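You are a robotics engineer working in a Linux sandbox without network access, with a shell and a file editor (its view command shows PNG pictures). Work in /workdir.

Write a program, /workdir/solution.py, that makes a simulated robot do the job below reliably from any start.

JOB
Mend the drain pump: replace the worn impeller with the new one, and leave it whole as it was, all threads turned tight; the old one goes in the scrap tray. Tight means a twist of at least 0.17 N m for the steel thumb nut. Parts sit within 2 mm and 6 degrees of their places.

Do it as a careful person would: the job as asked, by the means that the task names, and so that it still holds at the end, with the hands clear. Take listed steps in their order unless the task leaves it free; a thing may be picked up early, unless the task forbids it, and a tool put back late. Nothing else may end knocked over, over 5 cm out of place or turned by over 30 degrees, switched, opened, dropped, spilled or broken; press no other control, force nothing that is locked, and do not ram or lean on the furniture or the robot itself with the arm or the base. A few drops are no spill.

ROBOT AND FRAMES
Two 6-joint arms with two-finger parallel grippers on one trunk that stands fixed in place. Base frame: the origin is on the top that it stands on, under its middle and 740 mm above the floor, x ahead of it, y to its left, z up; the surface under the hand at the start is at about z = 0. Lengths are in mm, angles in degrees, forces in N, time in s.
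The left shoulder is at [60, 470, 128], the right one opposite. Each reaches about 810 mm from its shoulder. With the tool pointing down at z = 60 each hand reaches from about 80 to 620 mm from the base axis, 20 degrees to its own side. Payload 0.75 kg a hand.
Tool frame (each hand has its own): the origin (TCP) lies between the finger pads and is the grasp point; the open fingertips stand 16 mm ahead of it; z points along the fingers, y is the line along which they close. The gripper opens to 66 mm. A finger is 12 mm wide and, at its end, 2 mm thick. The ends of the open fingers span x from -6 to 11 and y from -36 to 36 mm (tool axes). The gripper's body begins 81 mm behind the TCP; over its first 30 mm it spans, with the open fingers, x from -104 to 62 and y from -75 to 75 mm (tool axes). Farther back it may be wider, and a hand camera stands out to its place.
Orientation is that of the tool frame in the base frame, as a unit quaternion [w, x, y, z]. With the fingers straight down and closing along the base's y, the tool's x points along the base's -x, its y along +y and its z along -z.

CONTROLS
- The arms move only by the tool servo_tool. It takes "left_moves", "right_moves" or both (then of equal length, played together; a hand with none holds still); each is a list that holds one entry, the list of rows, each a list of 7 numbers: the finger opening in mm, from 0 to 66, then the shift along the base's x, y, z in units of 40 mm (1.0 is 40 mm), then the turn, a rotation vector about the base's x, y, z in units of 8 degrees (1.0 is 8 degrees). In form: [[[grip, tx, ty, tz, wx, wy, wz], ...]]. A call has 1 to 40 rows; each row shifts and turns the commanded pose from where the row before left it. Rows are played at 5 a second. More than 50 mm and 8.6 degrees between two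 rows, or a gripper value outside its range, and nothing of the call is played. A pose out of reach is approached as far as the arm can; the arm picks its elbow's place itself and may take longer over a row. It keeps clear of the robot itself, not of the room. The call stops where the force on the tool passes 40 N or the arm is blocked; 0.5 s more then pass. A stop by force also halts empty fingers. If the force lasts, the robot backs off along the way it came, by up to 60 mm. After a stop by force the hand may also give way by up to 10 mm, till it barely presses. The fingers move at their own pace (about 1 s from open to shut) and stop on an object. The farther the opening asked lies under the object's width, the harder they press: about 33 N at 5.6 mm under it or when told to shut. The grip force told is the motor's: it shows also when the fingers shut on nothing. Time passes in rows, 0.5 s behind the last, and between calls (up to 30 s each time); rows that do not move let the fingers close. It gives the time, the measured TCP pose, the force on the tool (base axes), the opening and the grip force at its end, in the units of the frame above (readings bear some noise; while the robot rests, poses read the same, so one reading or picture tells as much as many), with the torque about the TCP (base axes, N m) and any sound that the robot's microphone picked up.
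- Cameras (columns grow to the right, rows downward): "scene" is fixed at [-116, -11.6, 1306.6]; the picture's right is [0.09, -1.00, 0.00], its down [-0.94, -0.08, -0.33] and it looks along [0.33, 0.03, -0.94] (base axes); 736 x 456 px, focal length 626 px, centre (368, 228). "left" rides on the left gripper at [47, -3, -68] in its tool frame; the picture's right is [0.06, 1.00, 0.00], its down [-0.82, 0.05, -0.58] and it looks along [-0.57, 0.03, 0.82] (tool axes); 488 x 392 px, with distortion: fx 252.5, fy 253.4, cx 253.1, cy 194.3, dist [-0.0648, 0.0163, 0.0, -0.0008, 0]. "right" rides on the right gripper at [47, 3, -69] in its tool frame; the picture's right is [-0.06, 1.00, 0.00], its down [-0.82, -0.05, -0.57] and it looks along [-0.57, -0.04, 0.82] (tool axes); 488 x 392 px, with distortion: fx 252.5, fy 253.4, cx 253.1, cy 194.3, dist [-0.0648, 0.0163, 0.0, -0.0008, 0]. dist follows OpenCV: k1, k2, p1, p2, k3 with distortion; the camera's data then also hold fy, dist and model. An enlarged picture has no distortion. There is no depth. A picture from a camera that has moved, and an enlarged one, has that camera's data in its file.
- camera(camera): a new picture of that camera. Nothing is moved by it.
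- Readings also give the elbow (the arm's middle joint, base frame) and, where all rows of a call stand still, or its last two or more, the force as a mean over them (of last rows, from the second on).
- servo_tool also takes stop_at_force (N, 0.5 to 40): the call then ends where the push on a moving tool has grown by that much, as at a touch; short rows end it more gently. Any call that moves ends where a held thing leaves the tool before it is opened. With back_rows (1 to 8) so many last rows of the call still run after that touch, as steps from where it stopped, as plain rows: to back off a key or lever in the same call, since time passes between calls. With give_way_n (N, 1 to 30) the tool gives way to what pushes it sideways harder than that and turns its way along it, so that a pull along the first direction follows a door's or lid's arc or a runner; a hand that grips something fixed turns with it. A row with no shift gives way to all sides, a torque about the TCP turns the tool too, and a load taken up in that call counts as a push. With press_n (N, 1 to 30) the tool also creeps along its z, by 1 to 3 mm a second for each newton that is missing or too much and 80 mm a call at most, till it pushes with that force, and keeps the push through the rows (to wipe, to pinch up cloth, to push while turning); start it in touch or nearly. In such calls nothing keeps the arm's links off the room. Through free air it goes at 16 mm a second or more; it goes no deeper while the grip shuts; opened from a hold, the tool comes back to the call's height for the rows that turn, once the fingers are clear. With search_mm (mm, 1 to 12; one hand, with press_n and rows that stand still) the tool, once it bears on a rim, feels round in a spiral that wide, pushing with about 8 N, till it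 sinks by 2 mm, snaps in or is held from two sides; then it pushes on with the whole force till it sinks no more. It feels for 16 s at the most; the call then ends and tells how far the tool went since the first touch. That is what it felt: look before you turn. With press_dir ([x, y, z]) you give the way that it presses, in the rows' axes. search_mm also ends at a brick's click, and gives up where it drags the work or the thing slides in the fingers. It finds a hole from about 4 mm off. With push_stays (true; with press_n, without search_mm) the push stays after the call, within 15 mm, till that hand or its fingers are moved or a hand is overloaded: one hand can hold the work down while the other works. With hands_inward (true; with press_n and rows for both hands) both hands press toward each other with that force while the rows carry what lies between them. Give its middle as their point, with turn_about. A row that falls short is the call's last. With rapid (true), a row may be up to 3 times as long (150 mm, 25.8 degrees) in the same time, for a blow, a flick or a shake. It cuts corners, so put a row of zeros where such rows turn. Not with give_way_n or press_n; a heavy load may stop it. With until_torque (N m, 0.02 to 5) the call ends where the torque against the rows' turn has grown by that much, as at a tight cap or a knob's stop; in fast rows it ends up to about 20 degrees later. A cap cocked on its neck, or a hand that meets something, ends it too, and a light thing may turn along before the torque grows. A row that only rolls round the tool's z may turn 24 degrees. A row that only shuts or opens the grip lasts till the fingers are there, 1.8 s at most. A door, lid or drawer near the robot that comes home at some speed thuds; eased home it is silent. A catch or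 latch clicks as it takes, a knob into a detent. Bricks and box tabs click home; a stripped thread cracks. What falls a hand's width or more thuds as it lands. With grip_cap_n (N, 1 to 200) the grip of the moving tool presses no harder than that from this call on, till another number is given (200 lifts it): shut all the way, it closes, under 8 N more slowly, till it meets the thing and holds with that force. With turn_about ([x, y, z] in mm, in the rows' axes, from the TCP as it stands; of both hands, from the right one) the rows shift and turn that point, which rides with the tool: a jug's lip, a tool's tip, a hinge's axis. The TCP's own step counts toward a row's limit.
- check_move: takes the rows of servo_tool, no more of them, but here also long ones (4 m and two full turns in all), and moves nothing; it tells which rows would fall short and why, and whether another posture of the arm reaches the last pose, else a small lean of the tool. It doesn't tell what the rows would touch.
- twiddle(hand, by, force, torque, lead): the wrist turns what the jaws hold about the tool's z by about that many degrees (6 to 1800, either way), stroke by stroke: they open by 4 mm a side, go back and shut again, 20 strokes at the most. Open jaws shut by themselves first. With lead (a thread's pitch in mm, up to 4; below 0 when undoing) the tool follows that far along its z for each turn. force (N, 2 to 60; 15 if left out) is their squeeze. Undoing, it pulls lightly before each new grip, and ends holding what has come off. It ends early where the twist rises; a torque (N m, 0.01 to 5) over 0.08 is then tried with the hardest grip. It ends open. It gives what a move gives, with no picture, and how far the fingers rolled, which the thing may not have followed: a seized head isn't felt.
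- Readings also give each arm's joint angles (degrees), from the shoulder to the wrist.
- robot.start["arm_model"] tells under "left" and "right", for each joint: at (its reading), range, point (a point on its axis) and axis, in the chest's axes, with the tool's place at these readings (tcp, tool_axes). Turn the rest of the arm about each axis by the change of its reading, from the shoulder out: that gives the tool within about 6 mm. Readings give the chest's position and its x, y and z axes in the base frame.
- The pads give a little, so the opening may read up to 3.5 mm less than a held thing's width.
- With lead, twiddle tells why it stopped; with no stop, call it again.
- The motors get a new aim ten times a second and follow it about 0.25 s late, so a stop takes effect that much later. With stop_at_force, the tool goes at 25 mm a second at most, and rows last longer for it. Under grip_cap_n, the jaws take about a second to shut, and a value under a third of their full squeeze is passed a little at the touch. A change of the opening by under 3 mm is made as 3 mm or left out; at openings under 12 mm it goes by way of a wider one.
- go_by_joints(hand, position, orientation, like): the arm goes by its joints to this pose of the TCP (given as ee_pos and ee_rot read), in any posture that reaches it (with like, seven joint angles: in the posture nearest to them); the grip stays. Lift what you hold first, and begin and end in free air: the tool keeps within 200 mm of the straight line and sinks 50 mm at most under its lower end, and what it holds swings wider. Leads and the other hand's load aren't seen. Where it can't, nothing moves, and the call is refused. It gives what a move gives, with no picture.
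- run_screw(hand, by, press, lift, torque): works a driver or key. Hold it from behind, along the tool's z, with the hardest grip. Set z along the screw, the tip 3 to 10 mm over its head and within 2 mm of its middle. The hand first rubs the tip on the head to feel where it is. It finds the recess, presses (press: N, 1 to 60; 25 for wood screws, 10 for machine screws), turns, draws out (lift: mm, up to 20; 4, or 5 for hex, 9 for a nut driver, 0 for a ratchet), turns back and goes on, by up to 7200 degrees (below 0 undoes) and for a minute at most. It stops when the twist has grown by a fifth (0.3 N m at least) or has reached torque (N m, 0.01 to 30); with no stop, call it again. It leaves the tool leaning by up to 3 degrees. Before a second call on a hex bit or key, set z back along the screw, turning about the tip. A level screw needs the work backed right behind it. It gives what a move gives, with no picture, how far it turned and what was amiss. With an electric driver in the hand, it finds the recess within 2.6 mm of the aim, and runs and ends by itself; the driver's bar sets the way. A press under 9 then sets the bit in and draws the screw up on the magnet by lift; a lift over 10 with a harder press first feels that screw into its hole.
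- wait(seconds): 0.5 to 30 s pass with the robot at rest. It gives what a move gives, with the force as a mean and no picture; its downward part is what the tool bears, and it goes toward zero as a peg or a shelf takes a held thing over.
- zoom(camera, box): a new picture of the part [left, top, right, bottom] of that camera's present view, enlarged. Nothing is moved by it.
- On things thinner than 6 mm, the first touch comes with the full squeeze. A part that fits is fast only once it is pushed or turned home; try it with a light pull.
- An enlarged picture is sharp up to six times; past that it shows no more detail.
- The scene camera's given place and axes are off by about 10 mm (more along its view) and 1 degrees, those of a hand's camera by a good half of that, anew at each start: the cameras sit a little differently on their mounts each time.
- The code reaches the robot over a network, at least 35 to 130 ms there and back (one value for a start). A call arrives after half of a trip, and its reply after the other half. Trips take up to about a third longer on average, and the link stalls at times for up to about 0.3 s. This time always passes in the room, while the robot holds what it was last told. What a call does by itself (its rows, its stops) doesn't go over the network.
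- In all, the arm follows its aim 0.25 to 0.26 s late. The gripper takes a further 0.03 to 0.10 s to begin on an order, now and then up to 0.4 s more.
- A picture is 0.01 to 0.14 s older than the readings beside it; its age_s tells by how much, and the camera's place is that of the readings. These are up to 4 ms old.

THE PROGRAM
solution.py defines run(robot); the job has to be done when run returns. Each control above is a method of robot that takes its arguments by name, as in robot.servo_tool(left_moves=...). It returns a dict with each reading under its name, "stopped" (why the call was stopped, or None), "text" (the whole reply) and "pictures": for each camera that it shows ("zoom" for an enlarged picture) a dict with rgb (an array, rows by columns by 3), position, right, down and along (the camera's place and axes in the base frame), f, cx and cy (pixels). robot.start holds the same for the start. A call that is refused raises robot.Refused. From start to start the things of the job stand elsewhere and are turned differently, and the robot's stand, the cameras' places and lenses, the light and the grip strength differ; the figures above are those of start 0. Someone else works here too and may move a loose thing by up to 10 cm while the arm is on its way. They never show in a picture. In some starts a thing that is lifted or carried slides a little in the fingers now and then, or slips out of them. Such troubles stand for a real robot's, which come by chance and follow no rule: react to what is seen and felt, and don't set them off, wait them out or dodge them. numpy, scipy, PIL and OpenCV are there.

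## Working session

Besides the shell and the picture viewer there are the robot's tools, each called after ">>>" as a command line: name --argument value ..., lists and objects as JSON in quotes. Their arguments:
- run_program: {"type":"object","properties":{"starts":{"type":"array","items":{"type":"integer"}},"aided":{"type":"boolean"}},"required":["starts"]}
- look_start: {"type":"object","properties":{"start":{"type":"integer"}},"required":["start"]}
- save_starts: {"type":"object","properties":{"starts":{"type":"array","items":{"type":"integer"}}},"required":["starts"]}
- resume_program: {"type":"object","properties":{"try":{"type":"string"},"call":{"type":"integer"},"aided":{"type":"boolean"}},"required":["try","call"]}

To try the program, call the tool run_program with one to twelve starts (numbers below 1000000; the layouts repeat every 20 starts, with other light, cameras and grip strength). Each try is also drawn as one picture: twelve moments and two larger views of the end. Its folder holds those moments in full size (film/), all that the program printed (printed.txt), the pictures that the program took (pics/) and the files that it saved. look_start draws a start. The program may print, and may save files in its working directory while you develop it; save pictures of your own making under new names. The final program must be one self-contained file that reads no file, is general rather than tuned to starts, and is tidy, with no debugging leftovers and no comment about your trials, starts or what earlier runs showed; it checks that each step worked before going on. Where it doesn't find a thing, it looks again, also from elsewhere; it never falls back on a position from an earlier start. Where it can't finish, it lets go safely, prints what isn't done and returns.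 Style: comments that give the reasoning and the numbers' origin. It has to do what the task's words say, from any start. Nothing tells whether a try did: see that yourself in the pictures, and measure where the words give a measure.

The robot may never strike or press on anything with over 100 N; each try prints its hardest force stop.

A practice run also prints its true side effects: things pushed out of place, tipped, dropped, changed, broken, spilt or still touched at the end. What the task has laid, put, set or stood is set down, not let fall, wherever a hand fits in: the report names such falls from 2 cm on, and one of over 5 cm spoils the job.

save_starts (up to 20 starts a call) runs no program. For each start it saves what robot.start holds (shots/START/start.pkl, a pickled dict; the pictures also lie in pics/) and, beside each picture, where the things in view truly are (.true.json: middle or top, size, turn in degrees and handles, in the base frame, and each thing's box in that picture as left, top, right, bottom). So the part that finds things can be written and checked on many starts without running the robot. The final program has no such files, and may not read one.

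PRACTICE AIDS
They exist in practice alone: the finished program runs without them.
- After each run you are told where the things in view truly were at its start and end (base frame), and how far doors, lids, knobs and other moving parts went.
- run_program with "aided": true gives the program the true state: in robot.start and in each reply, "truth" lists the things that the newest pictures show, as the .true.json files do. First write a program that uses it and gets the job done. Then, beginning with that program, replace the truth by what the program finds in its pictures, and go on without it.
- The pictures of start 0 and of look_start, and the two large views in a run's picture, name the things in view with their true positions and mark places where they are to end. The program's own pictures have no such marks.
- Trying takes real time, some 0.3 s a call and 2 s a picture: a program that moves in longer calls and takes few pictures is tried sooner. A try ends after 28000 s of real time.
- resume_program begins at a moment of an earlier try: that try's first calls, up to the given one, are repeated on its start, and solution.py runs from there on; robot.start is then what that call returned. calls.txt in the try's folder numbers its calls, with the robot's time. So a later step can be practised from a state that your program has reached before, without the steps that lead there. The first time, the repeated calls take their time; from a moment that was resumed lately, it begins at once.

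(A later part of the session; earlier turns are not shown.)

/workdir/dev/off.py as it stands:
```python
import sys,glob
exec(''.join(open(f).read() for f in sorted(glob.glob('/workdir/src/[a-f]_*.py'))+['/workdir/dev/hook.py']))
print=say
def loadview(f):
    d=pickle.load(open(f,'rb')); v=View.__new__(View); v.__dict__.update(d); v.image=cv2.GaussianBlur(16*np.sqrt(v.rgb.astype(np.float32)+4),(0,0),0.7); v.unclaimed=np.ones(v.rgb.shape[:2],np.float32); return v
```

```bash
cd /workdir && cat src/d_hand.py | sed -n 1,424p
```

```text
# ---------------------------------------------------------------- one arm

PINCH = np.array([0, 0, 11.0])  # the point of the tool that parts are held at, 5 mm above the fingertips
PAD = PINCH + [2, 0, 0]  # the middle of the pads, which reach from x = -4 to 9 there
# Points of the gripper's body, its camera and the wrist, as given for the robot.
BODY = np.array([(x, y, z) for x in (-104, -62, -20, 21, 62) for y in (-75, -37, 0, 37, 75) for z in (-81, -111)]
                + [(x, y, -55) for x in (35, 70) for y in (-20, 20)]
                + [(x, y, -230) for x in (-45, 45) for y in (-45, 45)])
TURNS = (0, 45, -45, 90, -90, 22, -22, 68, -68, 112, -112, 135, -135, 158, -158, 180)  # of the wrist, by preference


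class Trouble(Exception):
    """A step did not work; the text says what is wrong."""


def within_hand(points, gap, margin=6):
    """How deep these points of the tool's frame lie within a margin round the body, the camera and the fingers,
    which widen toward the body as their tips' outline does."""
    x, y, z = np.transpose(points)
    back = 16 - z
    depths = ([83 - np.abs(x + 21), 75 - np.abs(y), -81 - z], [52 - np.abs(x - 30), 40 - np.abs(y), -50 - z],
              [x + 2.3 + 0.34 * back, 8.2 + 0.18 * back - x, gap / 2 + 1.6 + 0.48 * back - np.abs(y),
               back + 3 - margin])
    return np.maximum(0, np.max([np.min(depth, 0) for depth in depths], 0) + margin)


def tool(point, yaw, lean=0, at=(0, 0, 0)):
    """A tool pose: fingers down, turned by yaw, then leaning about the line along which they close.

    The tool's point `at` lies at `point`. At yaw 0 the hand's camera is on the robot's side; a positive
    lean points the fingers away from it.
    """
    return pose(rot_z(yaw) @ rot([0, -lean, 0]) @ DOWN, point) @ shift(*-np.array(at, float))


class Hand:
    def __init__(self, robot, name, state):
        self.robot, self.name, self.state = robot, name, state
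        arm = robot.start["arm_model"][name]
        joints = np.array(arm["point"])
        self.shoulder = joints[1] + robot.start["chest position"]
        self.upper, self.fore = norm(joints[3] - joints[1]), norm(joints[5] - joints[3])
        self.length = norm(arm["tcp"] - joints[5])
        self.side = np.sign(self.shoulder[1])
        self.grip, self.station = 66, None
        self.droop = 8  # how far under its command the tool comes to rest
        self.aim, self.aim_known = pose(DOWN, self.read[:3, 3]), False  # the command, from which the rows count
        self.offsets = np.zeros(6)  # true joint angles less those read
        first = View(robot.start["pictures"][name])
        self.given_mount = inv(self.read) @ first.given
        self.mount = self.finger_mount = self.given_mount  # the camera in the tool's frame
        self.lens = first.f, first.centre + 0.5, first.size
        self.pads = np.zeros((2, 3))  # how far each finger sits from where it should
        self.part, self.held, self.width = None, None, 0  # what the fingers hold, its pose in them, across how much

    # -------- readings and the arm's geometry

    def value(self, key):
        return self.state[f"{self.name}_{key}"]

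    @property
    def gap(self):
        return self.value("finger_gap")

    @property
    def force(self):
        return np.array(self.value("ft_force"))

    @property
    def twist(self):
        """The torque (N m) that works against a clockwise turn of the tool."""
        return -float(self.value("ft_torque") @ self.read[:3, 2])

    @property
    def read(self):
        w, x, y, z = self.value("ee_rot")
        return pose(Rotation.from_quat([x, y, z, w]).as_matrix(), self.value("ee_pos"))

    @property
    def pose(self):
        return self.corrected(self.read, self.offsets)

    @property
    def lead(self):
        """How far the command lies beyond the reading."""
        return (self.aim - self.read)[:3, 3]

    def posture(self, T):
        """Wrist, elbow, the elbow's axis and the wrist's pitch axis of the elbow-up arm with its tool at T."""
        wrist = apply(T, [0, 0, -self.length])
        span = wrist - self.shoulder
        across = unit(np.cross(UP, span))
        cos = (self.upper ** 2 + span @ span - self.fore ** 2) / (2 * self.upper * norm(span))
        elbow = self.shoulder + rot(-across * np.degrees(np.arccos(min(cos, 1)))) @ unit(span) * self.upper
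        return wrist, elbow, across, unit(np.cross(wrist - elbow, T[:3, 2]))

    def corrected(self, T, offsets):
        """Where the tool at T gets to when each of the six joints turns by its offset."""
        wrist, elbow, across, pitch_axis = self.posture(T)
        joints = ((self.shoulder, UP), (self.shoulder, across), (elbow, across),
                  (wrist, unit(wrist - elbow)), (wrist, pitch_axis), (wrist, T[:3, 2]))
        for (point, axis), angle in reversed(list(zip(joints, offsets))):
            T = turn_at(rot(axis * angle), point) @ T
        return T

    def reading_for(self, T):
        aim = T
        for _ in range(3):
            aim = aim @ inv(self.corrected(aim, self.offsets)) @ T
        return aim

    def distance(self, points):
        return norm((points - self.shoulder)[..., :2], axis=-1)

    def azimuth(self, point):
        return bearing(point - self.shoulder)

    def roll(self, T):
        """The last joint's angle: 0 with the camera toward the shoulder."""
        pitch_axis = self.posture(T)[3]
        return np.degrees(np.arctan2(-T[:3, 0] @ pitch_axis, T[:3, 1] @ pitch_axis))

    def spare_reach(self, T):
        """How many mm the arm may stretch further at T; below 0 too where a joint would be near its end. An arm
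        that is stretched in full can snap over, so 14 mm are kept for its model's error and for its droop."""
        wrist, elbow, _, _ = self.posture(T)
        limits = (118 - norm(swing(unit(wrist - elbow), T[:3, 2])), self.distance(apply(T, [0, 0, -90])) - 190)
        return self.upper + self.fore - 14 - norm(wrist - self.shoulder) if min(limits) > 0 else min(limits)

    def at_ease(self, T):
        """Whether the arm reaches T with the wrist well bent, and rolled far less than it can be."""
        wrist, elbow, across, _ = self.posture(T)
        bend = np.cross(unit(wrist - elbow), T[:3, 2]) @ across
        return self.spare_reach(T) >= 0 and bend > 0.25 and abs(self.roll(T)) < 137

    def leaning(self, T, lean, about=PINCH):
        """T, leaning outward in the arm's plane about a point of the tool."""
        centre = apply(T, about)
        return turn_at(rot(-lean * np.cross(UP, heading(self.azimuth(centre)))), centre) @ T

    def lean_needed(self, T, spare=4, about=PINCH):
        """The least lean that leaves this much reach to spare at T, or else the one that leaves the most."""
        tried = []
        for lean in range(61):
            tried.append((lean, self.spare_reach(self.leaning(T, lean, about))))
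            if tried[-1][1] >= spare:
                break
        return best(tried)[0]

    def within_reach(self, T, spare=0, about=PINCH):
        return self.leaning(T, self.lean_needed(T, spare, about), about)

    def roll_range(self, T):
        """How far the wrist may roll either way at T: to 10 degrees from its ends, unless the gripper's body
        would come within 65 mm of the axis of the robot's pole."""
        def limit(sense):
            for roll in range(0, 165, 5):
                body = apply(T @ pose(rot_z(self.roll(T) - sense * (roll + 5))), BODY)
                if roll >= 45 and norm(body[:, :2], axis=1).min() < 65:
                    return sense * roll
            return sense * 165
        return limit(-1), limit(1)

    def watching(self, point, distance, roll=0, lean=0):
        """A pose from which the camera sees a point that far before the tool just ahead of the fingertips, or
        between them if the point is so near the shoulder that the gripper would meet it."""
        at = (-0.3 * distance, 0, distance)
        T = tool(point, self.azimuth(point) + roll, lean, at)
        outward = max(0, 220 - self.distance(T[:3, 3])) * heading(self.azimuth(T[:3, 3]))
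        return self.within_reach(shift(*outward) @ T, about=at)

    # -------- motion

    def call(self, control, **options):
        try:
            reply = getattr(self.robot, control)(**options)
        except self.robot.Refused as refusal:
            raise Trouble(f"{control} is refused for the {self.name} hand: {refusal}") from refusal
        self.state.update(reply)
        return reply

    def play(self, aims, grip=None, **options):
        """Sets the grip, then leads the commanded pose through these poses."""
        if grip is not None:
            self.grip, aims = grip, [self.aim, *aims]
        rows, last = [], self.aim
        for T in aims:
            rows.append([float(self.grip), *((T[:3, 3] - last[:3, 3]) / 40).tolist(),
                         *(rotvec(T[:3, :3] @ last[:3, :3].T) / 8).tolist()])
            last = T
        for k in range(0, len(rows), 40):
            stopped = self.call("servo_tool", **{f"{self.name}_moves": [rows[k:k + 40]]}, **options)["stopped"] or ""
            if stopped:
                break
        self.aim = last
        if stopped:  # the robot has chosen a new command, somewhere near the reading
            self.aim, self.aim_known = self.read, False
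        if self.part and ("left the tool" in stopped or self.gap < self.width - 5):
            raise Trouble(f"the {self.part.name} has left the fingers")
        if stopped:
            raise Trouble(f"the {self.name} hand is stopped: {stopped}")

    def sync(self):
        """Makes the robot's command equal to aim again, and undoes it if the elbow has snapped over (it is straight
        at 11 degrees) or the forearm has rolled over; go_by_joints is the one control that takes a pose."""
        elbow, forearm = self.value("joint angles")[3:5]
        astray = elbow < 14 or abs(forearm) > 90 and self.read[2, 3] > 200  # the latter takes room
        if astray or not self.aim_known:
            like = (self.robot.start if astray else self.state)[f"{self.name}_joint angles"]
            if astray: note("astray", elbow, forearm)  # DBG
            x, y, z, w = Rotation.from_matrix(self.aim[:3, :3]).as_quat().tolist()
            self.call("go_by_joints", hand=self.name, position=self.aim[:3, 3].tolist(), orientation=[w, x, y, z],
                      like=like)
            self.aim_known = True

    def path(self, a, b, step):
        """Poses on the straight line from a to b, with the wrist rolling the way that its range allows."""
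        leans = [swing(-UP, T[:3, 2]) for T in (a, b)]
        yaws = [self.azimuth(T[:3, 3]) + wrap(bearing(-(rot(-lean) @ T[:3, 0])) - self.azimuth(T[:3, 3]))
                for T, lean in zip((a, b), leans)]
        n = int(max(norm(b[:3, 3] - a[:3, 3]) / step, (abs(yaws[1] - yaws[0]) + norm(leans[1] - leans[0])) / 8)) + 1
        return [pose(rot(leans[0] + s * (leans[1] - leans[0])) @ rot_z(yaws[0] + s * (yaws[1] - yaws[0])) @ DOWN,
                     a[:3, 3] + s * (b[:3, 3] - a[:3, 3])) for s in np.arange(1, n + 1) / n]

    def move(self, *targets, step=25, **options):
        """Moves the tool through these true poses."""
        self.station = None
        stops = [self.aim] + [shift(z=self.droop) @ self.reading_for(T) for T in targets]
        self.play([T for a, b in zip(stops, stops[1:]) for T in self.path(a, b, step)], **options)

    def travel(self, target, level, **options):
        """Goes up, across with the pinch at least at this level, and down to target."""
        ends = [self.corrected(shift(z=-self.droop) @ self.aim, self.offsets), target]
        tops = [self.within_reach(shift(z=max(0, level - apply(T, PINCH)[2])) @ T) for T in ends]
        self.move(*tops, target, step=35, **options)
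        if self.aim_known:
            self.droop = np.clip(self.lead[2], 0, 15)
        self.sync()

    def overlooking(self, inward, lean=15):
        """A pose with the camera 400 mm over the table, turned so many degrees from ahead toward the middle."""
        return tool(self.shoulder + 250 * heading(-self.side * inward) + 220 * UP, -self.side * inward, lean)

    def overlook(self, inward):
        if self.station != inward:
            self.travel(self.overlooking(inward), 200)
            self.station = inward

    def park(self):
        self.overlook(15)

    def nudge(self, offset, turn=(0, 0, 0), about=PINCH, rows=1):
        """Shifts and turns the commanded pose (in the base's axes, about a point of the tool)."""
        centre, rows = apply(self.aim, about), max(rows, int(norm(offset) / 25 + norm(turn) / 8) + 1)
        self.play([shift(*(s * np.array(offset, float))) @ turn_at(rot(s * np.array(turn, float)), centre) @ self.aim
                   for s in np.arange(1, rows + 1) / rows])

    def withdraw(self, aim):
        """Leads the command straight to this pose; at the edge of its reach the tool leans as it goes."""
        self.play(self.path(self.aim, self.within_reach(aim, min(-6, self.spare_reach(self.aim))), 7))

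    def rise(self, height):
        self.withdraw(shift(z=height) @ self.aim)

    def back_out(self, length):
        self.withdraw(self.aim @ shift(z=-length))

    def spin(self, angle, rise=0, about=PINCH, **options):
        """Rolls the tool (clockwise from above if positive); such rows allow 24 degrees and 0.4 mm."""
        n = int(max(abs(angle) / 23.9, np.hypot(rise, np.radians(angle) * about[0]) / 0.39)) + 1
        self.play([self.aim @ shift(z=-rise * s) @ turn_at(rot_z(angle * s), about)
                   for s in np.arange(1, n + 1) / n], **options)

    def spin_to(self, roll, **options):
        self.spin(self.roll(self.aim) - roll, **options)

    def wiggle(self, offset, angle, circle=0):
        """Shifts the command while the held part turns to and fro about its own axis and, with circle, feels
        round on a spiral that wide. Sliding one way takes away most of the friction across it."""
        n = 4 * max(int(np.ceil(angle / 8)), 4 if circle else 1)
        self.play([shift(*(s * offset + circle * np.sin(np.pi * s) * heading(720 * s))) @ self.aim
                   @ turn_at(rot(self.held[:3, 2] * angle * (1 - 4 * abs((s + 0.25) % 1 - 0.5))), self.held[:3, 3])
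                   for s in np.arange(1, n + 1) / n])

    def error(self, target, point=PINCH):
        """The shift of a point of the tool and the turn that would bring the tool to target."""
        now = self.pose
        return apply(target, point) - apply(now, point), rotvec(target[:3, :3] @ now[:3, :3].T)

    def trim(self, target, point=PINCH, within=(1.5, 2.5, 1.5)):
        """Brings a point of the tool to its place at target, within so many mm sideways and in height and
        so many degrees.

        Friction holds each joint until the command has moved up to 15 mm on and then lets it jump, so only
        what is out of bounds is corrected, and by 0.6 of its size. A longer lead means that something is in the way.
        """
        before = self.lead
        for _ in range(16):
            offset, turn = self.error(target, point)
            out = np.array([norm(offset[:2]), abs(offset[2]), norm(turn)]) > within
            if not out.any() or norm(self.lead - before) > 18:
                break
            self.nudge(0.6 * offset * out[[0, 0, 1]], 0.6 * turn * out[2], point)
        if _: note("trim", _, *self.error(target, point))  # DBG

    def settle(self, offset, within):
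        """Shifts the tool as trim does, and then takes back half of the lead that the command has gained against
        friction. A roll shakes the joints loose, and at full stretch the tool would overshoot by up to 10 mm."""
        before = self.lead
        self.trim(shift(*offset) @ self.pose, within=(*within, 9))
        if norm(self.lead - before) > 2:
            note("settled", self.lead - before, before)  # DBG
            self.nudge(0.5 * (before - self.lead))

    def set_grip(self, opening, **options):
        self.play([self.aim], opening, **options)
        return self.gap

    # -------- the hand's camera

    def camera_pose(self):
        return self.pose @ self.mount

    def finger_outline(self, finger, gap):
        sign = (1, -1)[finger]
        return (FINGERTIP + [0, gap / 2, 0]) * [1, sign, 1] + self.pads[finger]

    def look(self, points=None, margin=12):
        """A picture enlarged to hold these points of the base frame, or the whole view."""
        if points is None:
            picture = self.call("camera", camera=self.name)["pictures"][self.name]
        else:
            f, centre, size = self.lens
            seen = apply(inv(self.camera_pose()), points)
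            box = zoom_box(centre + f * seen[:, :2] / np.maximum(seen[:, 2:], 10), size, margin)
            picture = self.call("zoom", camera=self.name, box=box)["pictures"]["zoom"]
        view = View(picture)
        T = view.given @ inv(self.given_mount)  # a newer reading: the arm creeps on for a while after a move
        self.state[f"{self.name}_ee_pos"] = T[:3, 3]
        self.state[f"{self.name}_ee_rot"] = np.roll(Rotation.from_matrix(T[:3, :3]).as_quat(), 1)
        view.read, view.gap, view.pose = self.read, self.gap, self.camera_pose()
        for finger in (0, 1):
            corners = view.pixel(apply(inv(self.mount), self.finger_outline(finger, self.gap)))
            ends = [corners[tip] + 3000 * unit(corners[end] - corners[tip]) for tip, end in ((1, 0), (3, 4))]
            polygon = np.round(np.vstack([ends[0], corners[1:4], ends[1]])).astype(np.int32)
            cv2.fillPoly(view.blocked, [polygon], 1)
            cv2.polylines(view.blocked, [polygon], True, 1, int(2.4 * view.f / 90) + 3)  # 1.2 mm all round
        return view

    def see_fingers(self):
        """Finds the camera's true place on the hand from the fingertips at two openings."""
        views = []
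        for opening in (30, 58):
            self.set_grip(opening)
            views.append(self.look(apply(self.pose, [[x, y, 8] for x in (-25, 25) for y in (-44, 44)])))
        spots = [(i, s) for i, n in enumerate((12, 1, 8, 12)) for s in (np.arange(n) + 1) / (n + 1)]

        def outline(view, finger, offset):
            corners = self.finger_outline(finger, view.gap) - self.pads[finger]
            points = np.array([corners[i] + s * (corners[i + 1] - corners[i]) for i, s in spots])
            pixels = view.pixel(apply(inv(self.given_mount), points + np.asarray(offset)[..., None, :]))
            corners = view.pixel(apply(inv(self.given_mount), corners))
            along = unit(np.diff(corners, axis=0))[[i for i, _ in spots]]
            return pixels, along[:, ::-1] * [-1, 1] * (1, -1)[finger]  # the normals point outward

        # The mount is some 6 mm off, and more along the view: three times that is searched for the place
        # where the outlines are dark inside and light outside.
        grid = np.mgrid[-18:18.1:1.2, -18:18.1:1.2, -28:28.1:4].reshape(3, -1).T @ self.given_mount[:3, :3].T
        score = 0
        for view in views:
            grey = cv2.GaussianBlur(np.log(view.rgb.max(2).astype(np.float32) + 8), (0, 0), 1.5)
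            for finger in (0, 1):
                pixels, normals = outline(view, finger, grid)
                contrast = view.sample(pixels + 5 * normals, grey) - view.sample(pixels - 5 * normals, grey)
                score = score + np.clip(contrast, -0.4, 0.4).mean(1)
        x = np.r_[grid[np.argmax(score)], np.zeros(6)]
        for reach in (9, 5, 3):
            found = []
            for view in views:
                for finger in (0, 1):
                    pixels, normals = outline(view, finger, x[:3] + x[3:].reshape(2, 3)[finger])
                    offsets, strength = view.edges_across(pixels, normals, reach, 1)
                    found.append((view, finger, pixels + offsets * normals, strength[:, 0] > 6))

            def misses(x):
                # Fingers sit about 0.6 mm off each and have a little play, worth 2 px.
                parts = [x[3:] / 0.6]
                for view, finger, edge, valid in found:
                    pixels, normals = outline(view, finger, x[:3] + x[3:].reshape(2, 3)[finger])
                    parts.append(((pixels - edge) * normals).sum(1)[valid] / 2)
                return np.concatenate(parts)
            result = least_squares(misses, x, loss="soft_l1")
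            x = result.x
        self.finger_mount = shift(*-x[:3]) @ self.given_mount
        self.mount, self.pads = self.finger_mount, x[3:].reshape(2, 3)
        note("fingers", (np.abs(result.fun[6:]) < 1).sum() / (4 * len(spots)), -x[:3], x[3:], view=views[0])  # DBG
        return (np.abs(result.fun[6:]) < 1).sum() > 0.7 * 4 * len(spots)

    def calibrate(self, sightings, pump):
        """Fits the joints' offsets, the camera's mount and the pump's place to sightings of the pump.

        A sighting is a pose as read and the pump's pose in the camera's frame. The spreads allowed are
        those given for the robot: the wrist's joints err by degrees, the big joints by half a degree.
        """
        tip = np.array([0, 0, 16.0])

        def unpack(x):
            mount = shift(*x[6:9]) @ turn_at(rot(x[9:12]), tip) @ self.finger_mount
            return x[:6], mount, pose(rot_z(bearing(pump[:3, 0]) + x[14]), (*(pump[:2, 3] + x[12:14]), 0))

        def misses(x):
            offsets, mount, place = unpack(x)
            parts = [x / [0.5, 0.5, 0.5, 3, 3, 3, 0.6, 0.5, 0.8, 0.5, 0.5, 0.5, 200, 200, 50]]
            for read, seen in sightings:
                T = self.corrected(read, offsets) @ mount @ seen
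                blur = max(1, norm(seen[:3, 3]) / 300) ** 2  # a far sighting tells less
                parts.append((apply(T, 100 * UP) - apply(place, 100 * UP)) / (0.6 * blur))
                parts.append(rotvec(T[:3, :3] @ place[:3, :3].T) / [0.2, 0.2, 0.4] / blur)
            return np.concatenate(parts)
        result = least_squares(misses, np.zeros(15))
        self.offsets, self.mount, place = unpack(result.x)
        return place, float(np.sqrt(np.mean(result.fun[15:] ** 2)))
```

View /workdir/runs/046_start203/pics/675_zoom.png

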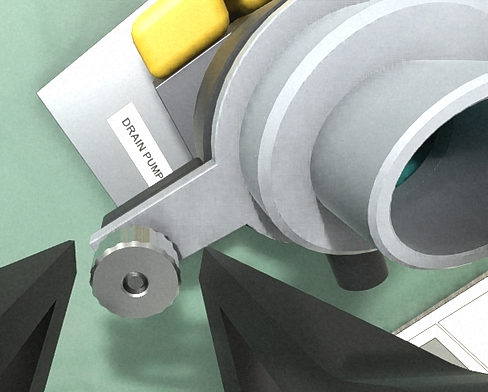

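```bash
cd /workdir && cat dev/t18.py; cat dev/ed.py; cat b.sh final.sh; ls runs | tail -30
```

```text
exec(open('/workdir/dev/off.py').read())
rows=[]
for d in sorted(sum((glob.glob('/workdir/runs/'+p) for p in sys.argv[1].split(',')),[])):
    ck=pickle.load(open(d+'/ck_0.pkl','rb')); prev=None; R=[]
    for f in sorted(glob.glob(d+'/v/*_fitted.pkl')):
        v=pickle.load(open(f,'rb')); k=int(os.path.basename(f)[:4])
        if not 33<v['gap']<36.5: prev=None; continue
        Tn,Tp=v['poses'][:2]
        h=min(ck['hands'],key=lambda h:abs(wrap(bearing(-v['read'][:3,0])-bearing(v['read'][:3,3]-h['shoulder']))))
        T=v['pose']@inv(h['mount']); A=rot_z(-bearing(Tn[:3,3]-h['shoulder']))
        cur=(k,A@(apply(T,PINCH)-apply(Tn,11*UP)),Tn[:3,3],norm((Tn[:3,3]-h['shoulder'])[:2]))
        if prev and k-prev[0]<30 and norm((prev[2]-cur[2])[:2])<40 and abs(cur[1][2])<20:
            R.append((h['name']=='left',np.sign(cur[2][2]-prev[2][2]),*(A@(cur[2]-prev[2]))[:2],*prev[1][:2],*cur[1][:2],cur[3]))
        prev=cur
    R=np.array(R); rows.append(R); s=d[-12:]
    for l in (1,0):
        for sg in (1,-1):
            m=(R[:,0]==l)&(R[:,1]==sg)
            if m.sum()>2: s+=' | %s%s n%d move %s'%('RL'[l],'-+'[sg>0],m.sum(),R[m,2:4].mean(0).round(1))
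    print(s)
R=np.vstack(rows); X=np.c_[R[:,4:6],np.ones(len(R))]
print('move ~ prev offset',np.linalg.lstsq(X,R[:,2:4],rcond=None)[0].round(2).tolist(),'mean offset',R[:,6:8].mean(0))
def sub(f,a,b):
    f='/workdir/'+f; s=open(f).read(); assert s.count(a)==1,(f,a[:60],s.count(a)); open(f,'w').write(s.replace(a,b))
def between(f,a,b,new):
    f='/workdir/'+f; s=open(f).read(); assert s.count(a)==1,(f,a[:60],s.count(a)); i=s.index(a); j=s.index(b,i+1); open(f,'w').write(s[:i]+new+s[j:])
#!/bin/bash
cat src/[a-f]_*.py dev/hook.py dev/log.py $1 > solution.py; python3 -m py_compile solution.py
#!/bin/bash
python3 - <<'PY'
import glob,re
parts=[open(f).read().strip('\n') for f in sorted(glob.glob('/workdir/src/[a-f]_*.py'))]
s='\n\n\n'.join(parts)+'\n'
s=''.join(l for l in s.splitlines(True) if not l.rstrip().endswith('# DBG'))
open('/workdir/solution.py','w').write(s)
PY
python3 -m py_compile /workdir/solution.py
042_start42
042_start43
042_start44
042_start46
042_start47
042_start49
042_start55
042_start57
042_start75
043_start57
044_start115
044_start44
044_start47
044_start55
044_start57
044_start75
045_start41
045_start42
045_start44
045_start55
046_start200
046_start201
046_start202
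046_start203
046_start204
046_start205
046_start206
046_start207
046_start208
046_start209
```

```bash
cd /workdir && ls runs/037_start27 runs/046_start207 | head -40; cat runs/046_start207/printed.txt; grep -n "self.pump =" -r src; grep -n "def see_fitted" -A32 src/e_job.py; grep -n "def see_pump" -A22 src/e_job.py; grep -n "class Bench" -A75 src/e_job.py
```

```text
runs/037_start27:
calls.txt
ck_0.pkl
ck_1.pkl
ck_10.pkl
ck_11.pkl
ck_2.pkl
ck_3.pkl
ck_4.pkl
ck_5.pkl
ck_6.pkl
ck_7.pkl
ck_8.pkl
ck_9.pkl
film
film.png
log.txt
map.png
pics
printed.txt
solution.py
v

runs/046_start207:
calls.txt
film
film.png
pics
printed.txt
solution.py
Looking again, as the new impeller has left the fingers.
Looking again, as the new impeller is not where it was.
A thumb nut is tightened to 0.28 N m.
A thumb nut is tightened to 0.30 N m.
The pump is mended.
src/e_job.py:108:        self.pump = self.table = self.tray = None
src/e_job.py:228:                    self.pump = pumps[hand] = pump
src/e_job.py:242:            self.pump = turned(angles)[1]
src/e_job.py:252:                self.pump = upright(found[1])
src/e_job.py:293:        self.pump = T
296:    def see_fitted(self, hand, part):
297-        """Measures how a part stands on the pump; False if it isn't there. One picture tells little of
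298-        distance, so the part is taken to be on its axis, and one that is then found home (no point of its
299-        rim over 2.3 mm high, of which 0.7 are the picture's error) to be at its seat's height."""
300-        view, others = self.see_pump(hand, part), [(self.pump_solids(part), self.pump)]
301-
302-        def refine(z, sideways, upward):
303-            T, score = fit(view, part.solids, self.home(part, z), (4, 3, 2), others,
304-                           (sideways, sideways, upward, 2 * part.play, 2 * part.play, 1))
305-            return inv(self.home(part)) @ T, score
306-        T, score = best(refine(z, part.play, 3) for z in np.arange(0, part.entry + 2, 2.5))
307-        note("fitted", part.name, score, T[:3, 3], tilt(T), view=view, items=[(part.solids, self.home(part) @ T), *others])  # DBG
308-        # The pump's own rims can stand in for two thirds of a part's edges, but not of the impeller's.
309-        enough = 0.55 if part.solids is IMPELLER else 0.72
310-        if score < enough or not part.shows_its_colour(view, self.home(part) @ T, others):
311-            return False
312-        if part.rest or T[2, 3] + part.radius * np.sin(np.radians(tilt(T))) > 2.3:
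313-            part.offset = max(0, T[2, 3]) * UP
314-        else:
315-            part.offset = refine(0, 2 * part.play, 0.05)[0][:3, 3] * [1, 1, 0]
316-        return True
317-
318-    def see_held(self, hand):
319-        """Refreshes the held part's pose in the fingers, where it may have slid or tipped."""
320-        part = hand.part
321-        view = hand.look(part.box(self.place(part), 5))
322-        view.pose = hand.mount  # so the fit is in the tool's frame, where the pads centre the part in y
323-        pinch = apply(inv(hand.held), PINCH)
324-
325-        def refine(x=0, z=0, tip=0):
326-            return fit(view, part.solids, shift(x, 0, z) @ turn_at(rot([0, tip, 0]), PINCH) @ hand.held,
327-                       (24, 14, 8, 5, 3, 2), slack=(4, 1, 4, 1.5, 5, 5), pivot=pinch)
328-        held, score = refine()
277:    def see_pump(self, hand, without=None):
278-        """Refreshes the pump's pose as this hand sees it from where it is. A part whose height is in doubt
279-        is left out of the fit."""
280-        view, solids, others = hand.look(apply(self.pump, PUMP_BOX)), self.pump_solids(without), self.carried(hand)
281-        if without:
282-            others.append((without.solids, self.place(without)))
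283-
284-        def refine(T):
285-            return fit(view, solids, T, (10, 6, 4, 3, 2), others, (8, 8, 2, 0.5, 0.5, 5), 90 * UP)
286-        T, score = refine(self.pump)
287-        if score < 0.75:
288-            turned = [self.pump @ pose(rot_z(yaw)) for yaw in range(-12, 13, 3)]
289-            T, score = best([(T, score), *map(refine, search(view, solids, turned, 30, others))])
290-        note("pump", score, apply(T, 100 * UP) - apply(self.pump, 100 * UP), rotvec(T[:3, :3] @ self.pump[:3, :3].T), view=view, items=[(solids, T), *others])  # DBG
291-        if score < FOUND:
292-            raise Trouble("the pump is not where it was")
293-        self.pump = T
294-        return view
295-
296-    def see_fitted(self, hand, part):
297-        """Measures how a part stands on the pump; False if it isn't there. One picture tells little of
298-        distance, so the part is taken to be on its axis, and one that is then found home (no point of its
299-        rim over 2.3 mm high, of which 0.7 are the picture's error) to be at its seat's height."""
91:class Bench:
92-    """What is known of the things on the table, and the looking that keeps it true."""
93-
94-    def __init__(self, robot):
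95-        state = dict(robot.start)
96-        self.left, self.right = self.hands = [Hand(robot, name, state) for name in ("left", "right")]
97-        self.nuts = [Part("thumb nut", NUT, GREY, radius=12, seat=np.array([x, 0, 95.3]), play=0.4, entry=16.1,
98-                          grips=((11, 23),), lying=(50, 90, 180), rest=THREAD) for x in (-STUD, STUD)]
99-        self.cover = Part("cover", COVER, GREY, radius=31, seat=89.2 * UP, play=0.6, entry=22.2, ears=41,
100-                          grips=((35, 29), (3, 61)), lying=(109, 127, 143, 180), wiggle=1.2)
101-        self.strainer = Part("strainer", STRAINER, TEAL, radius=30, seat=82.1 * UP, play=0.6, entry=4.1,
102-                             grips=((19, 39), (5.6, 59)), lying=(120, 180), squeeze=14)  # thin plastic
103-        self.worn, self.new = (Part(name, IMPELLER, colour, radius=24, seat=68.2 * UP, play=0.1, entry=15.5,
104-                                    grips=((20.5, 15), (1.7, 46)), lying=(127, 180), wiggle=40, push=11)
105-                               for name, colour in (("worn impeller", BROWN), ("new impeller", GREY)))
106-        self.new.fitted = False
107-        self.parts = [*self.nuts, self.cover, self.strainer, self.worn, self.new]
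108-        self.pump = self.table = self.tray = None
109-        self.rims = np.zeros((0, 3))  # of the trays, beside the part that was last seen from close by
110-
111-    def home(self, part, above=0):
112-        return self.pump @ shift(*(part.seat + above * UP))
113-
114-    def place(self, part):
115-        hand = self.holder(part)
116-        return hand.pose @ hand.held if hand else self.home(part) @ shift(*part.offset) if part.fitted else part.pose
117-
118-    def pump_solids(self, without=None):
119-        return MOTOR + [solid.moved(part.seat + part.offset) for part in self.parts
120-                        if part.fitted and part is not without for solid in part.solids]
121-
122-    def lying_about(self, without=None):
123-        return [part for part in self.parts if part is not without and not part.fitted and part.pose is not None]
124-
125-    def bodies(self, without):
126-        loose = [(part.solids, part.pose) for part in self.lying_about(without)]
127-        return [(self.pump_solids(without), self.pump), *loose]
128-
129-    def other(self, hand):
130-        return self.right if hand is self.left else self.left
131-
132-    def hand_for(self, point):
133-        return min(self.hands, key=lambda hand: hand.distance(point))
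134-
135-    def holder(self, part):
136-        return next((hand for hand in self.hands if hand.part is part), None)
137-
138-    def carried(self, hand):
139-        return [(hand.part.solids, self.place(hand.part))] if hand.part else []
140-
141-    def obstacles(self, part):
142-        """Points on the edges of the pump, the trays, the other parts and the pole's foot."""
143-        bodies = [*self.bodies(part), ([OUTLET], self.pump), ([SCRAP_TRAY], self.tray), (POLE_FOOT, pose())]
144-        return np.vstack([self.rims, *(apply(T, skeleton(solids, 10)) for solids, T in bodies)])
145-
146-    def faults(self, hand, T, width, obstacles):
147-        """A count of what speaks against the hand being at T, opened for this width. Coming near the light
148-        things counts little; a strained arm counts more, and most of all coming near the table, the wall or
149-        the robot's pole, which stands on the base's axis."""
150-        body, depths = apply(T, BODY), within_hand(apply(inv(T), obstacles), min(66, width + 17))
151-        low = body[:, 2] < 10 + 3 * self.table.floor(body)  # the parts tray's rim is 16 mm high
152-        hard = low | (body[:, 0] > self.table.wall - 15) | (norm(body[:, :2], axis=1) < 62)
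153-        return (((depths / 4) ** 2).sum() + self.table.near_leaflet(body, 25).sum()
154-                + BARRED * (not hand.at_ease(T)) + 2 * BARRED * hard.sum())
155-
156-    def go(self, hand, target, **options):
157-        """Brings one hand to a pose, with the other out of its way. The fingers, or what they hold, pass 25 mm
158-        over the pump and whatever has fallen on it."""
159-        top = max([137 if self.cover.fitted else 112] + [part.highest(part.pose) for part in self.lying_about()])
160-        hanging = 5
161-        if hand.part:
162-            hanging = max(apply(T, PINCH)[2] - hand.part.lowest(T @ hand.held) for T in (hand.pose, target))
163-        self.other(hand).park()
164-        hand.travel(target, top + 25 + hanging, **options)
165-
166-    # -------- from high up
```

```bash
cd /workdir && python3 dev/t18.py '042_*,044_*,045_*' 2>&1 | tail -30; sed -n 1,60p src/b_models.py
```

```text
/042_start41 | R+ n13 move [-0.2  0. ] | R- n16 move [-0.4  0.5]
/042_start42 | L+ n6 move [-0.4  0. ] | L- n8 move [-0.4  0.2] | R+ n8 move [-0.  0.] | R- n7 move [-0.  0.]
/042_start43 | L+ n13 move [-0.  0.] | L- n16 move [-0.4 -0.2]
/042_start44 | R+ n14 move [-1.   0.1] | R- n16 move [-1.6  0. ]
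/042_start46 | L+ n15 move [-0.1 -0. ] | L- n15 move [ 0.  -0.1]
/042_start47 | R+ n13 move [-0.4  0.3] | R- n17 move [-0.9  0.2]
/042_start49 | L+ n14 move [-0.  -0.1] | L- n16 move [-0.1 -0.2]
/042_start55 | L+ n7 move [-0.6  0.1] | L- n8 move [-0.4 -0. ] | R+ n6 move [-0.3 -0. ] | R- n8 move [-0.  0.]
/042_start57 | L+ n6 move [-0.2 -0. ] | R+ n7 move [ 0.2 -0.1]
/042_start75 | L+ n8 move [-0.6 -0. ] | L- n6 move [-0.5 -0. ] | R+ n8 move [-0.3  0.1] | R- n7 move [-0.4  0. ]
044_start115 | L- n8 move [-0.2  0.1] | R+ n6 move [-0.1  0. ] | R- n9 move [-1.5  0.8]
/044_start44 | R+ n14 move [-0.5  0. ] | R- n14 move [-1.  -0.1]
/044_start47 | R+ n13 move [-0.3  0. ] | R- n16 move [-0.2  0.2]
/044_start55 | L+ n4 move [-0.1  0. ] | L- n8 move [0.6 0.4] | R+ n7 move [-0.1  0. ] | R- n7 move [-1.1 -0.1]
/044_start57 | L+ n7 move [-0.4  0. ] | L- n7 move [-0.2  0.2] | R+ n7 move [ 0.1 -0.3] | R- n8 move [-0.  0.]
/044_start75 | L+ n8 move [-0.3  0.3] | L- n8 move [-0.3  0.2] | R+ n7 move [-0.5  0. ] | R- n8 move [-0.1  0. ]
Traceback (most recent call last):
  File "/workdir/dev/t18.py", line 4, in <module>
    ck=pickle.load(open(d+'/ck_0.pkl','rb')); prev=None; R=[]
                   ~~~~^^^^^^^^^^^^^^^^^^^^
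FileNotFoundError: [Errno 2] No such file or directory: '/workdir/runs/045_start41/ck_0.pkl'
# ---------------------------------------------------------------- shapes of the parts

def segment(a, b, step):
    n = int(norm(b - a) / step)
    return a + np.outer((np.arange(n) + 0.5) / max(n, 1), b - a), np.tile(unit(b - a), (n, 1))


class Cylinder:
    """An upright cylinder or tube. edges: which of top, bottom and sides show as edges."""

    def __init__(self, r, z0, z1, x=0, bore=0, edges="tbs"):
        self.r, self.z0, self.z1, self.bore, self.edges = r, z0, z1, bore, edges
        self.middle = np.array([x, 0, (z0 + z1) / 2])

    def moved(self, by):
        return Cylinder(self.r, self.z0 + by[2], self.z1 + by[2], self.middle[0] + by[0], self.bore, self.edges)

    def outline(self, eye, step, edges):
        foot = self.middle * [1, 1, 0]
        for kind, r, z in (("t", self.r, self.z1), ("t", self.bore, self.z1),
                           ("b", self.r, self.z0), ("b", self.bore, self.z0)):
            if kind in edges and r:
                a = np.linspace(0, 2 * np.pi, max(8, int(2 * np.pi * r / step)), endpoint=False)
                yield (foot + np.c_[r * np.cos(a), r * np.sin(a), z + 0 * a],
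                       np.c_[-np.sin(a), np.cos(a), 0 * a])
        distance = norm((eye - foot)[:2])
        if "s" in edges and distance > self.r:
            for side in (1, -1):
                rim = foot + self.r * heading(bearing(eye - foot) + side * np.degrees(np.arccos(self.r / distance)))
                yield segment(rim + self.z0 * UP, rim + self.z1 * UP, step)

    def hides(self, points, eye, margin=0.25):
        d = eye - points + 1e-9
        a, b = (self.z0 + margin - points[:, 2]) / d[:, 2], (self.z1 - margin - points[:, 2]) / d[:, 2]
        enter, leave = np.maximum(np.minimum(a, b), 0), np.minimum(np.maximum(a, b), 1)
        o, d = (points - self.middle)[:, :2], d[:, :2]
        closest = np.clip(-(o * d).sum(1) / (d * d).sum(1), enter, leave)
        near, first, last = (norm(o + d * t[:, None], axis=1) for t in (closest, enter, leave))
        return (enter < leave) & (near < self.r - margin) & (np.maximum(first, last) > self.bore + margin)


class Box:
    """A box along the axes, with its edges rounded by r."""

    def __init__(self, x, y, z, r=0, edges="tbs"):
        self.lo, self.hi = np.array([x, y, z], float).T
        self.r, self.edges = r, edges
        self.middle = (self.lo + self.hi) / 2

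    def moved(self, by):
        return Box(*np.array([self.lo + by, self.hi + by]).T, self.r, self.edges)

    def outline(self, eye, step, edges):
        lo, hi = self.lo + self.r, self.hi - self.r
        for axis in range(3):
            across = [i for i in range(3) if i != axis]
            for signs in ((-1, -1), (-1, 1), (1, -1), (1, 1)):
                if ("s" if axis == 2 else "t" if signs[1] > 0 else "b") not in edges:
                    continue
                side = np.zeros(3)
```

```bash
cd /workdir && sed -n 166,276p src/e_job.py; sed -n 75,118p src/b_models.py; cat dev/full.py; grep -n "def unit" -A4 src/a_geom.py; sed -n 1,30p src/a_geom.py
```

```text
    # -------- from high up

    def find_pump(self, hand, inward):
        """Looks for the pump round its last place and at whatever is as yellow as its coils. Returns the
        picture and the pose, or None. The leaflet's drawings of it fit by up to 0.55, so more is asked."""
        def guesses():
            if self.pump is not None:
                yield self.pump[:3, 3] + 30 * UP, 110, [self.pump @ pose(rot_z(yaw)) for yaw in range(-30, 31, 6)], 0.62
            whole = hand.look()
            for pixel, _ in blobs(colour_masks(whole.rgb)["yellow"], 5)[:4]:
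                coils, eye = whole.on_plane(pixel, COILS[2]), whole.pose[:3, 3]
                if min(norm(coils - other.shoulder) for other in self.hands) < 680:
                    # Until it is calibrated, the camera's aim is up to 7 degrees off, and so the distance by 12 %.
                    yield coils, 15, [pose(rot_z(yaw), eye + k * (coils - eye)) @ shift(*-COILS)
                                      for k in (0.88, 1, 1.12) for yaw in range(0, 360, 6)], 0.7
        self.other(hand).park()
        hand.overlook(inward if self.pump is None else inward - 55 - hand.side * hand.azimuth(self.pump[:3, 3]))
        solids = self.pump_solids()
        for middle, radius, poses, enough in guesses():
            view = hand.look(around(middle, radius / 2 + 85, 30, 70), 4)
            T, score = best(fit(view, solids, T, (14, 10, 8, 6, 4, 3, 2), (), (40, 8), 60 * UP)
                            for T in search(view, solids, poses, radius, step=3, count=5))
            if T is not None: note("found", score, middle, T[:3, 3], bearing(T[:3, 0]), tilt(T), view=view, items=[(solids, T)])  # DBG
            if score >= enough:
                return view, T
        return None

    def calibrate(self, hand, view, T):
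        """Learns the hand's errors from this and four closer sightings of the pump. Returns the pump's pose,
        or None if they disagree."""
        solids, sightings = self.pump_solids(), [(view.read, inv(view.pose) @ T)]
        pump, misfit = hand.calibrate(sightings, T)
        further = max(0, 0.7 * (hand.distance(pump[:3, 3]) - 540))  # a leaning hand keeps off
        for distance, roll in ((140, 0), (100, -70), (100, 70), (90, 0)):
            hand.travel(hand.watching(apply(pump, 100 * UP), distance + further, roll), 0)
            view = hand.look(apply(pump, PUMP_BOX), 25)
            turned = [pump @ pose(rot_z(yaw)) for yaw in (-8, -4, 0, 4, 8)]
            T, score = best(fit(view, solids, T, (12, 8, 6, 4, 3, 2), (), (20, 8), 90 * UP)
                            for T in [pump] + search(view, solids, turned, 40, step=2, count=2))
            note("cal", score, apply(T, 100 * UP) - apply(pump, 100 * UP), rotvec(T[:3, :3] @ pump[:3, :3].T), view=view, items=[(solids, T)])  # DBG
            if score < FOUND:
                return None
            sightings.append((view.read, inv(view.pose) @ T))
            pump, misfit = hand.calibrate(sightings, pump)
        note("calibrated", misfit, hand.offsets, (hand.mount - hand.given_mount)[:3, 3], pump[:3, 3], bearing(pump[:3, 0]))  # DBG
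        return pump if misfit < 1.5 else None

    def calibrate_hands(self):
        for hand in self.hands:
            for inward in (15, 35, 55):  # another background helps where the fingers show badly
                hand.overlook(inward)
                if hand.see_fingers():
                    break
            else:
                raise Trouble(f"the {hand.name} camera does not show its fingers")
            hand.park()
        pumps = {}
        for inward in (55, 55, 35, 75):  # the coils may face away from the first hand
            for hand in self.hands:
                found = hand not in pumps and self.find_pump(hand, inward)
                pump = self.calibrate(hand, *found) if found else None
                if pump is not None:
                    self.pump = pumps[hand] = pump
        if len(pumps) < 2:
            raise Trouble("the pump is not to be seen")

        # One hand's sightings can't tell the error of its first joint, but the two hands have to agree.
        def turned(angles):
            return [turn_at(rot_z(a), hand.shoulder) @ pumps[hand] for a, hand in zip(angles, pumps)]

        def misses(angles):
            apart = inv(turned(angles)[0]) @ turned(angles)[1]
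            return np.r_[angles / 0.7, apart[:2, 3] / 2, bearing(apart[:3, 0]) / 0.7]
        angles = least_squares(misses, np.zeros(2)).x
        note("tie", angles, misses(angles))  # DBG
        if norm(misses(angles)) < 6:  # else the pump was moved between the two
            self.pump = turned(angles)[1]
            for hand, angle in zip(pumps, angles):
                hand.offsets[0] += angle

    def find_pump_again(self, part):
        """Finds the pump after a mishap with this part, which may or may not be on it."""
        near = self.hand_for(self.pump[:3, 3])
        for hand in (near, near, self.other(near), self.other(near)):
            found = self.find_pump(hand, 55)
            if found:
                self.pump = upright(found[1])
                self.pump[2, 3] = 0
                return
            part.fitted = not part.fitted and self.seat_free(part)
        raise Trouble("the pump is not to be seen")

    def survey(self):
        """Maps the table anew, finds the scrap tray and gives each part to a hand that reaches its seat upright.
        An impeller goes to the hand on its tray's side if that can be; else it has to change hands."""
        views, pump = [], (self.pump_solids(), self.pump)
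        for hand in sorted(self.hands, key=lambda hand: hand.station == 15):
            self.other(hand).park()
            for inward in (65, 15):
                hand.overlook(inward)
                views.append(hand.look())
        self.table = Table(views, pump)
        self.tray, _ = find_tray(views, self.table.middle(self.table.red), [pump])
        trays = {self.worn: self.tray[:3, 3], self.new: self.table.middle(self.table.blue)}
        for part in self.parts:
            seat, wish = self.home(part)[:3, 3], self.hand_for(trays.get(part, self.pump[:3, 3]))
            part.hand = wish if wish.distance(seat) < 545 else self.hand_for(seat)
        note("plan", self.tray[:3, 3], [p.hand.name for p in self.parts])  # DBG

    # -------- from close by

        return np.maximum(np.minimum(a, b).max(1), 0) < np.minimum(np.maximum(a, b).min(1), 1)


def skeleton(solids, step):
    """Points along all the edges of these solids."""
    return np.vstack([points for solid in solids for points, _ in solid.outline(1000 * UP, step, "tbs")])


# The sizes of this pump, measured in pictures from several sides. Its frame lies on the table under the
# shaft, with the two studs along x and the yellow coils toward -y.
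STUD = 60
COILS = np.array([0, -41, 34])
MOTOR = [Cylinder(31.9, 68, 86.1, bore=25.9, edges="ts"), Cylinder(31.9, 64, 68, edges="b"),  # housing
         Cylinder(20, 46, 64, edges=""), Box((-9, 9), (28, 62), (64, 82), edges=""),  # neck, outlet
         Box((-79.7, 79.7), (-55, 55), (0, 5.5), edges="t"), Box((-33, 33), (-30, 30), (5.5, 46.8)),  # plate, stator
         Box((2, 31.8), (-50, -30.1), (10.4, 50.3), 4.7), Box((-31.8, -2), (-50, -30.1), (10.4, 50.3), 4.7),  # coils
         Box((-68.7, -29), (-8.75, 8.75), (72.5, 83), 1.5), Box((29, 68.7), (-8.75, 8.75), (72.5, 83), 1.5),  # arms
         Cylinder(3, 89, 110.3, -STUD, edges="ts"), Cylinder(3, 89, 110.3, STUD, edges="ts")]

PUMP_BOX = [(x, y, z) for x in (-80, 80) for y, z in ((-55, 0), (55, 0), (0, 112))]
OUTLET = Box((-9, 9), (28, 70), (64, 82))  # too dark to be fitted, but in a hand's way
POLE_FOOT = [Cylinder(56, 0, 50), Cylinder(42, 50, 100)]  # the scene camera's pole stands on the base's axis
SCRAP_TRAY = Box((-75, 75), (-60, 60), (0, 35))
TRAY_RIM = 16  # the height of the blue parts tray
TRAY_FLOOR = 4  # how high the floors of both trays lie

# The loose parts, each from the middle of its foot.
IMPELLER = [Cylinder(8, 11.5, 26.8, edges="ts"), Cylinder(6.5, 26.8, 28.3, edges="t"),
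            Cylinder(8, 3.4, 11.5, edges=""), Cylinder(23.2, 0, 3.4, bore=3.4),
            Cylinder(19, 11.4, 11.5, edges="")]  # the circle within the corners of its five vanes
STRAINER = [Cylinder(20, 7, 24, edges="ts"), Cylinder(18.5, 24, 25.5, edges="t"),
            Cylinder(30.1, 4.1, 7.1, bore=16.4), Cylinder(24.9, 0, 4.1, bore=20.9, edges="b")]
COVER = [Cylinder(25, 6.1, 23.1), Cylinder(15, 23.1, 47.8, bore=11.85), Cylinder(31.1, 0.3, 5.8, bore=22),
         Box((-70.8, -29), (-9.8, 9.8), (0, 6.2)), Box((29, 70.8), (-9.8, 9.8), (0, 6.2)),
         Cylinder(3.6, 6, 6.3, -STUD, edges="t"), Cylinder(3.6, 6, 6.3, STUD, edges="t")]
NUT = [Cylinder(11.85, 6.7, 16.2, bore=3.3, edges="bs"), Cylinder(11, 16.2, 17.1, bore=3.45, edges="t"),
       Cylinder(11.85, 16.1, 16.2, edges="t"), Cylinder(11.1, 5.8, 6.7, edges="b"),
       Cylinder(6.8, 0, 5.8, bore=4.1, edges="bs"), Cylinder(3.5, 1.2, 1.3, edges="b")]

# The outline of a fingertip as the hand's camera sees it, in the tool's frame with y counted from the
# finger's inner face: along its near outer edge to the tip, across the tip, back along its far edge.
FINGERTIP = np.array([[11.2, 9.3, 0], [8.2, 1.6, 16], [8.2, 0, 16], [-2.3, 0, 16], [-9.2, 1.9, -4]])


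_run=run
@guarded
def run(robot):
    robot=Rec(robot); t0=time.time()
    _run(robot); say('END',getattr(Rec,'stage',''),robot.n)
    print('real',time.time()-t0)
57:def unit(v):
58-    return v / (norm(v, axis=-1, keepdims=True) + 1e-12)
59-
60-
61-def wrap(angle):
"""Mends the drain pump: thumb nuts, cover and strainer come off, the worn impeller goes into the scrap tray,
and the new one, the strainer, the cover and the nuts go on.

The arms' readings are some mm and degrees off, and the parts fit to half a mm. So each hand first learns its own
errors from pictures of the pump, and then looks before every grasp and fit, laying the edges of a model of the
thing over its camera's picture. A step that goes wrong raises Trouble; the program then empties its hands, looks
anew at the pump, the table and the part, and takes the step up again from what it finds.
"""
import functools
import itertools
from dataclasses import dataclass

import cv2
import numpy as np
from numpy.linalg import inv, norm
from scipy.optimize import least_squares
from scipy.spatial.transform import Rotation


# ---------------------------------------------------------------- geometry (mm, degrees)

UP = np.array([0.0, 0.0, 1.0])
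DOWN = np.diag([-1.0, 1.0, -1.0])  # fingers down, closing along the base's y


def rot(vector):
    return Rotation.from_rotvec(np.array(vector, float), degrees=True).as_matrix()


def rot_z(angle):
```

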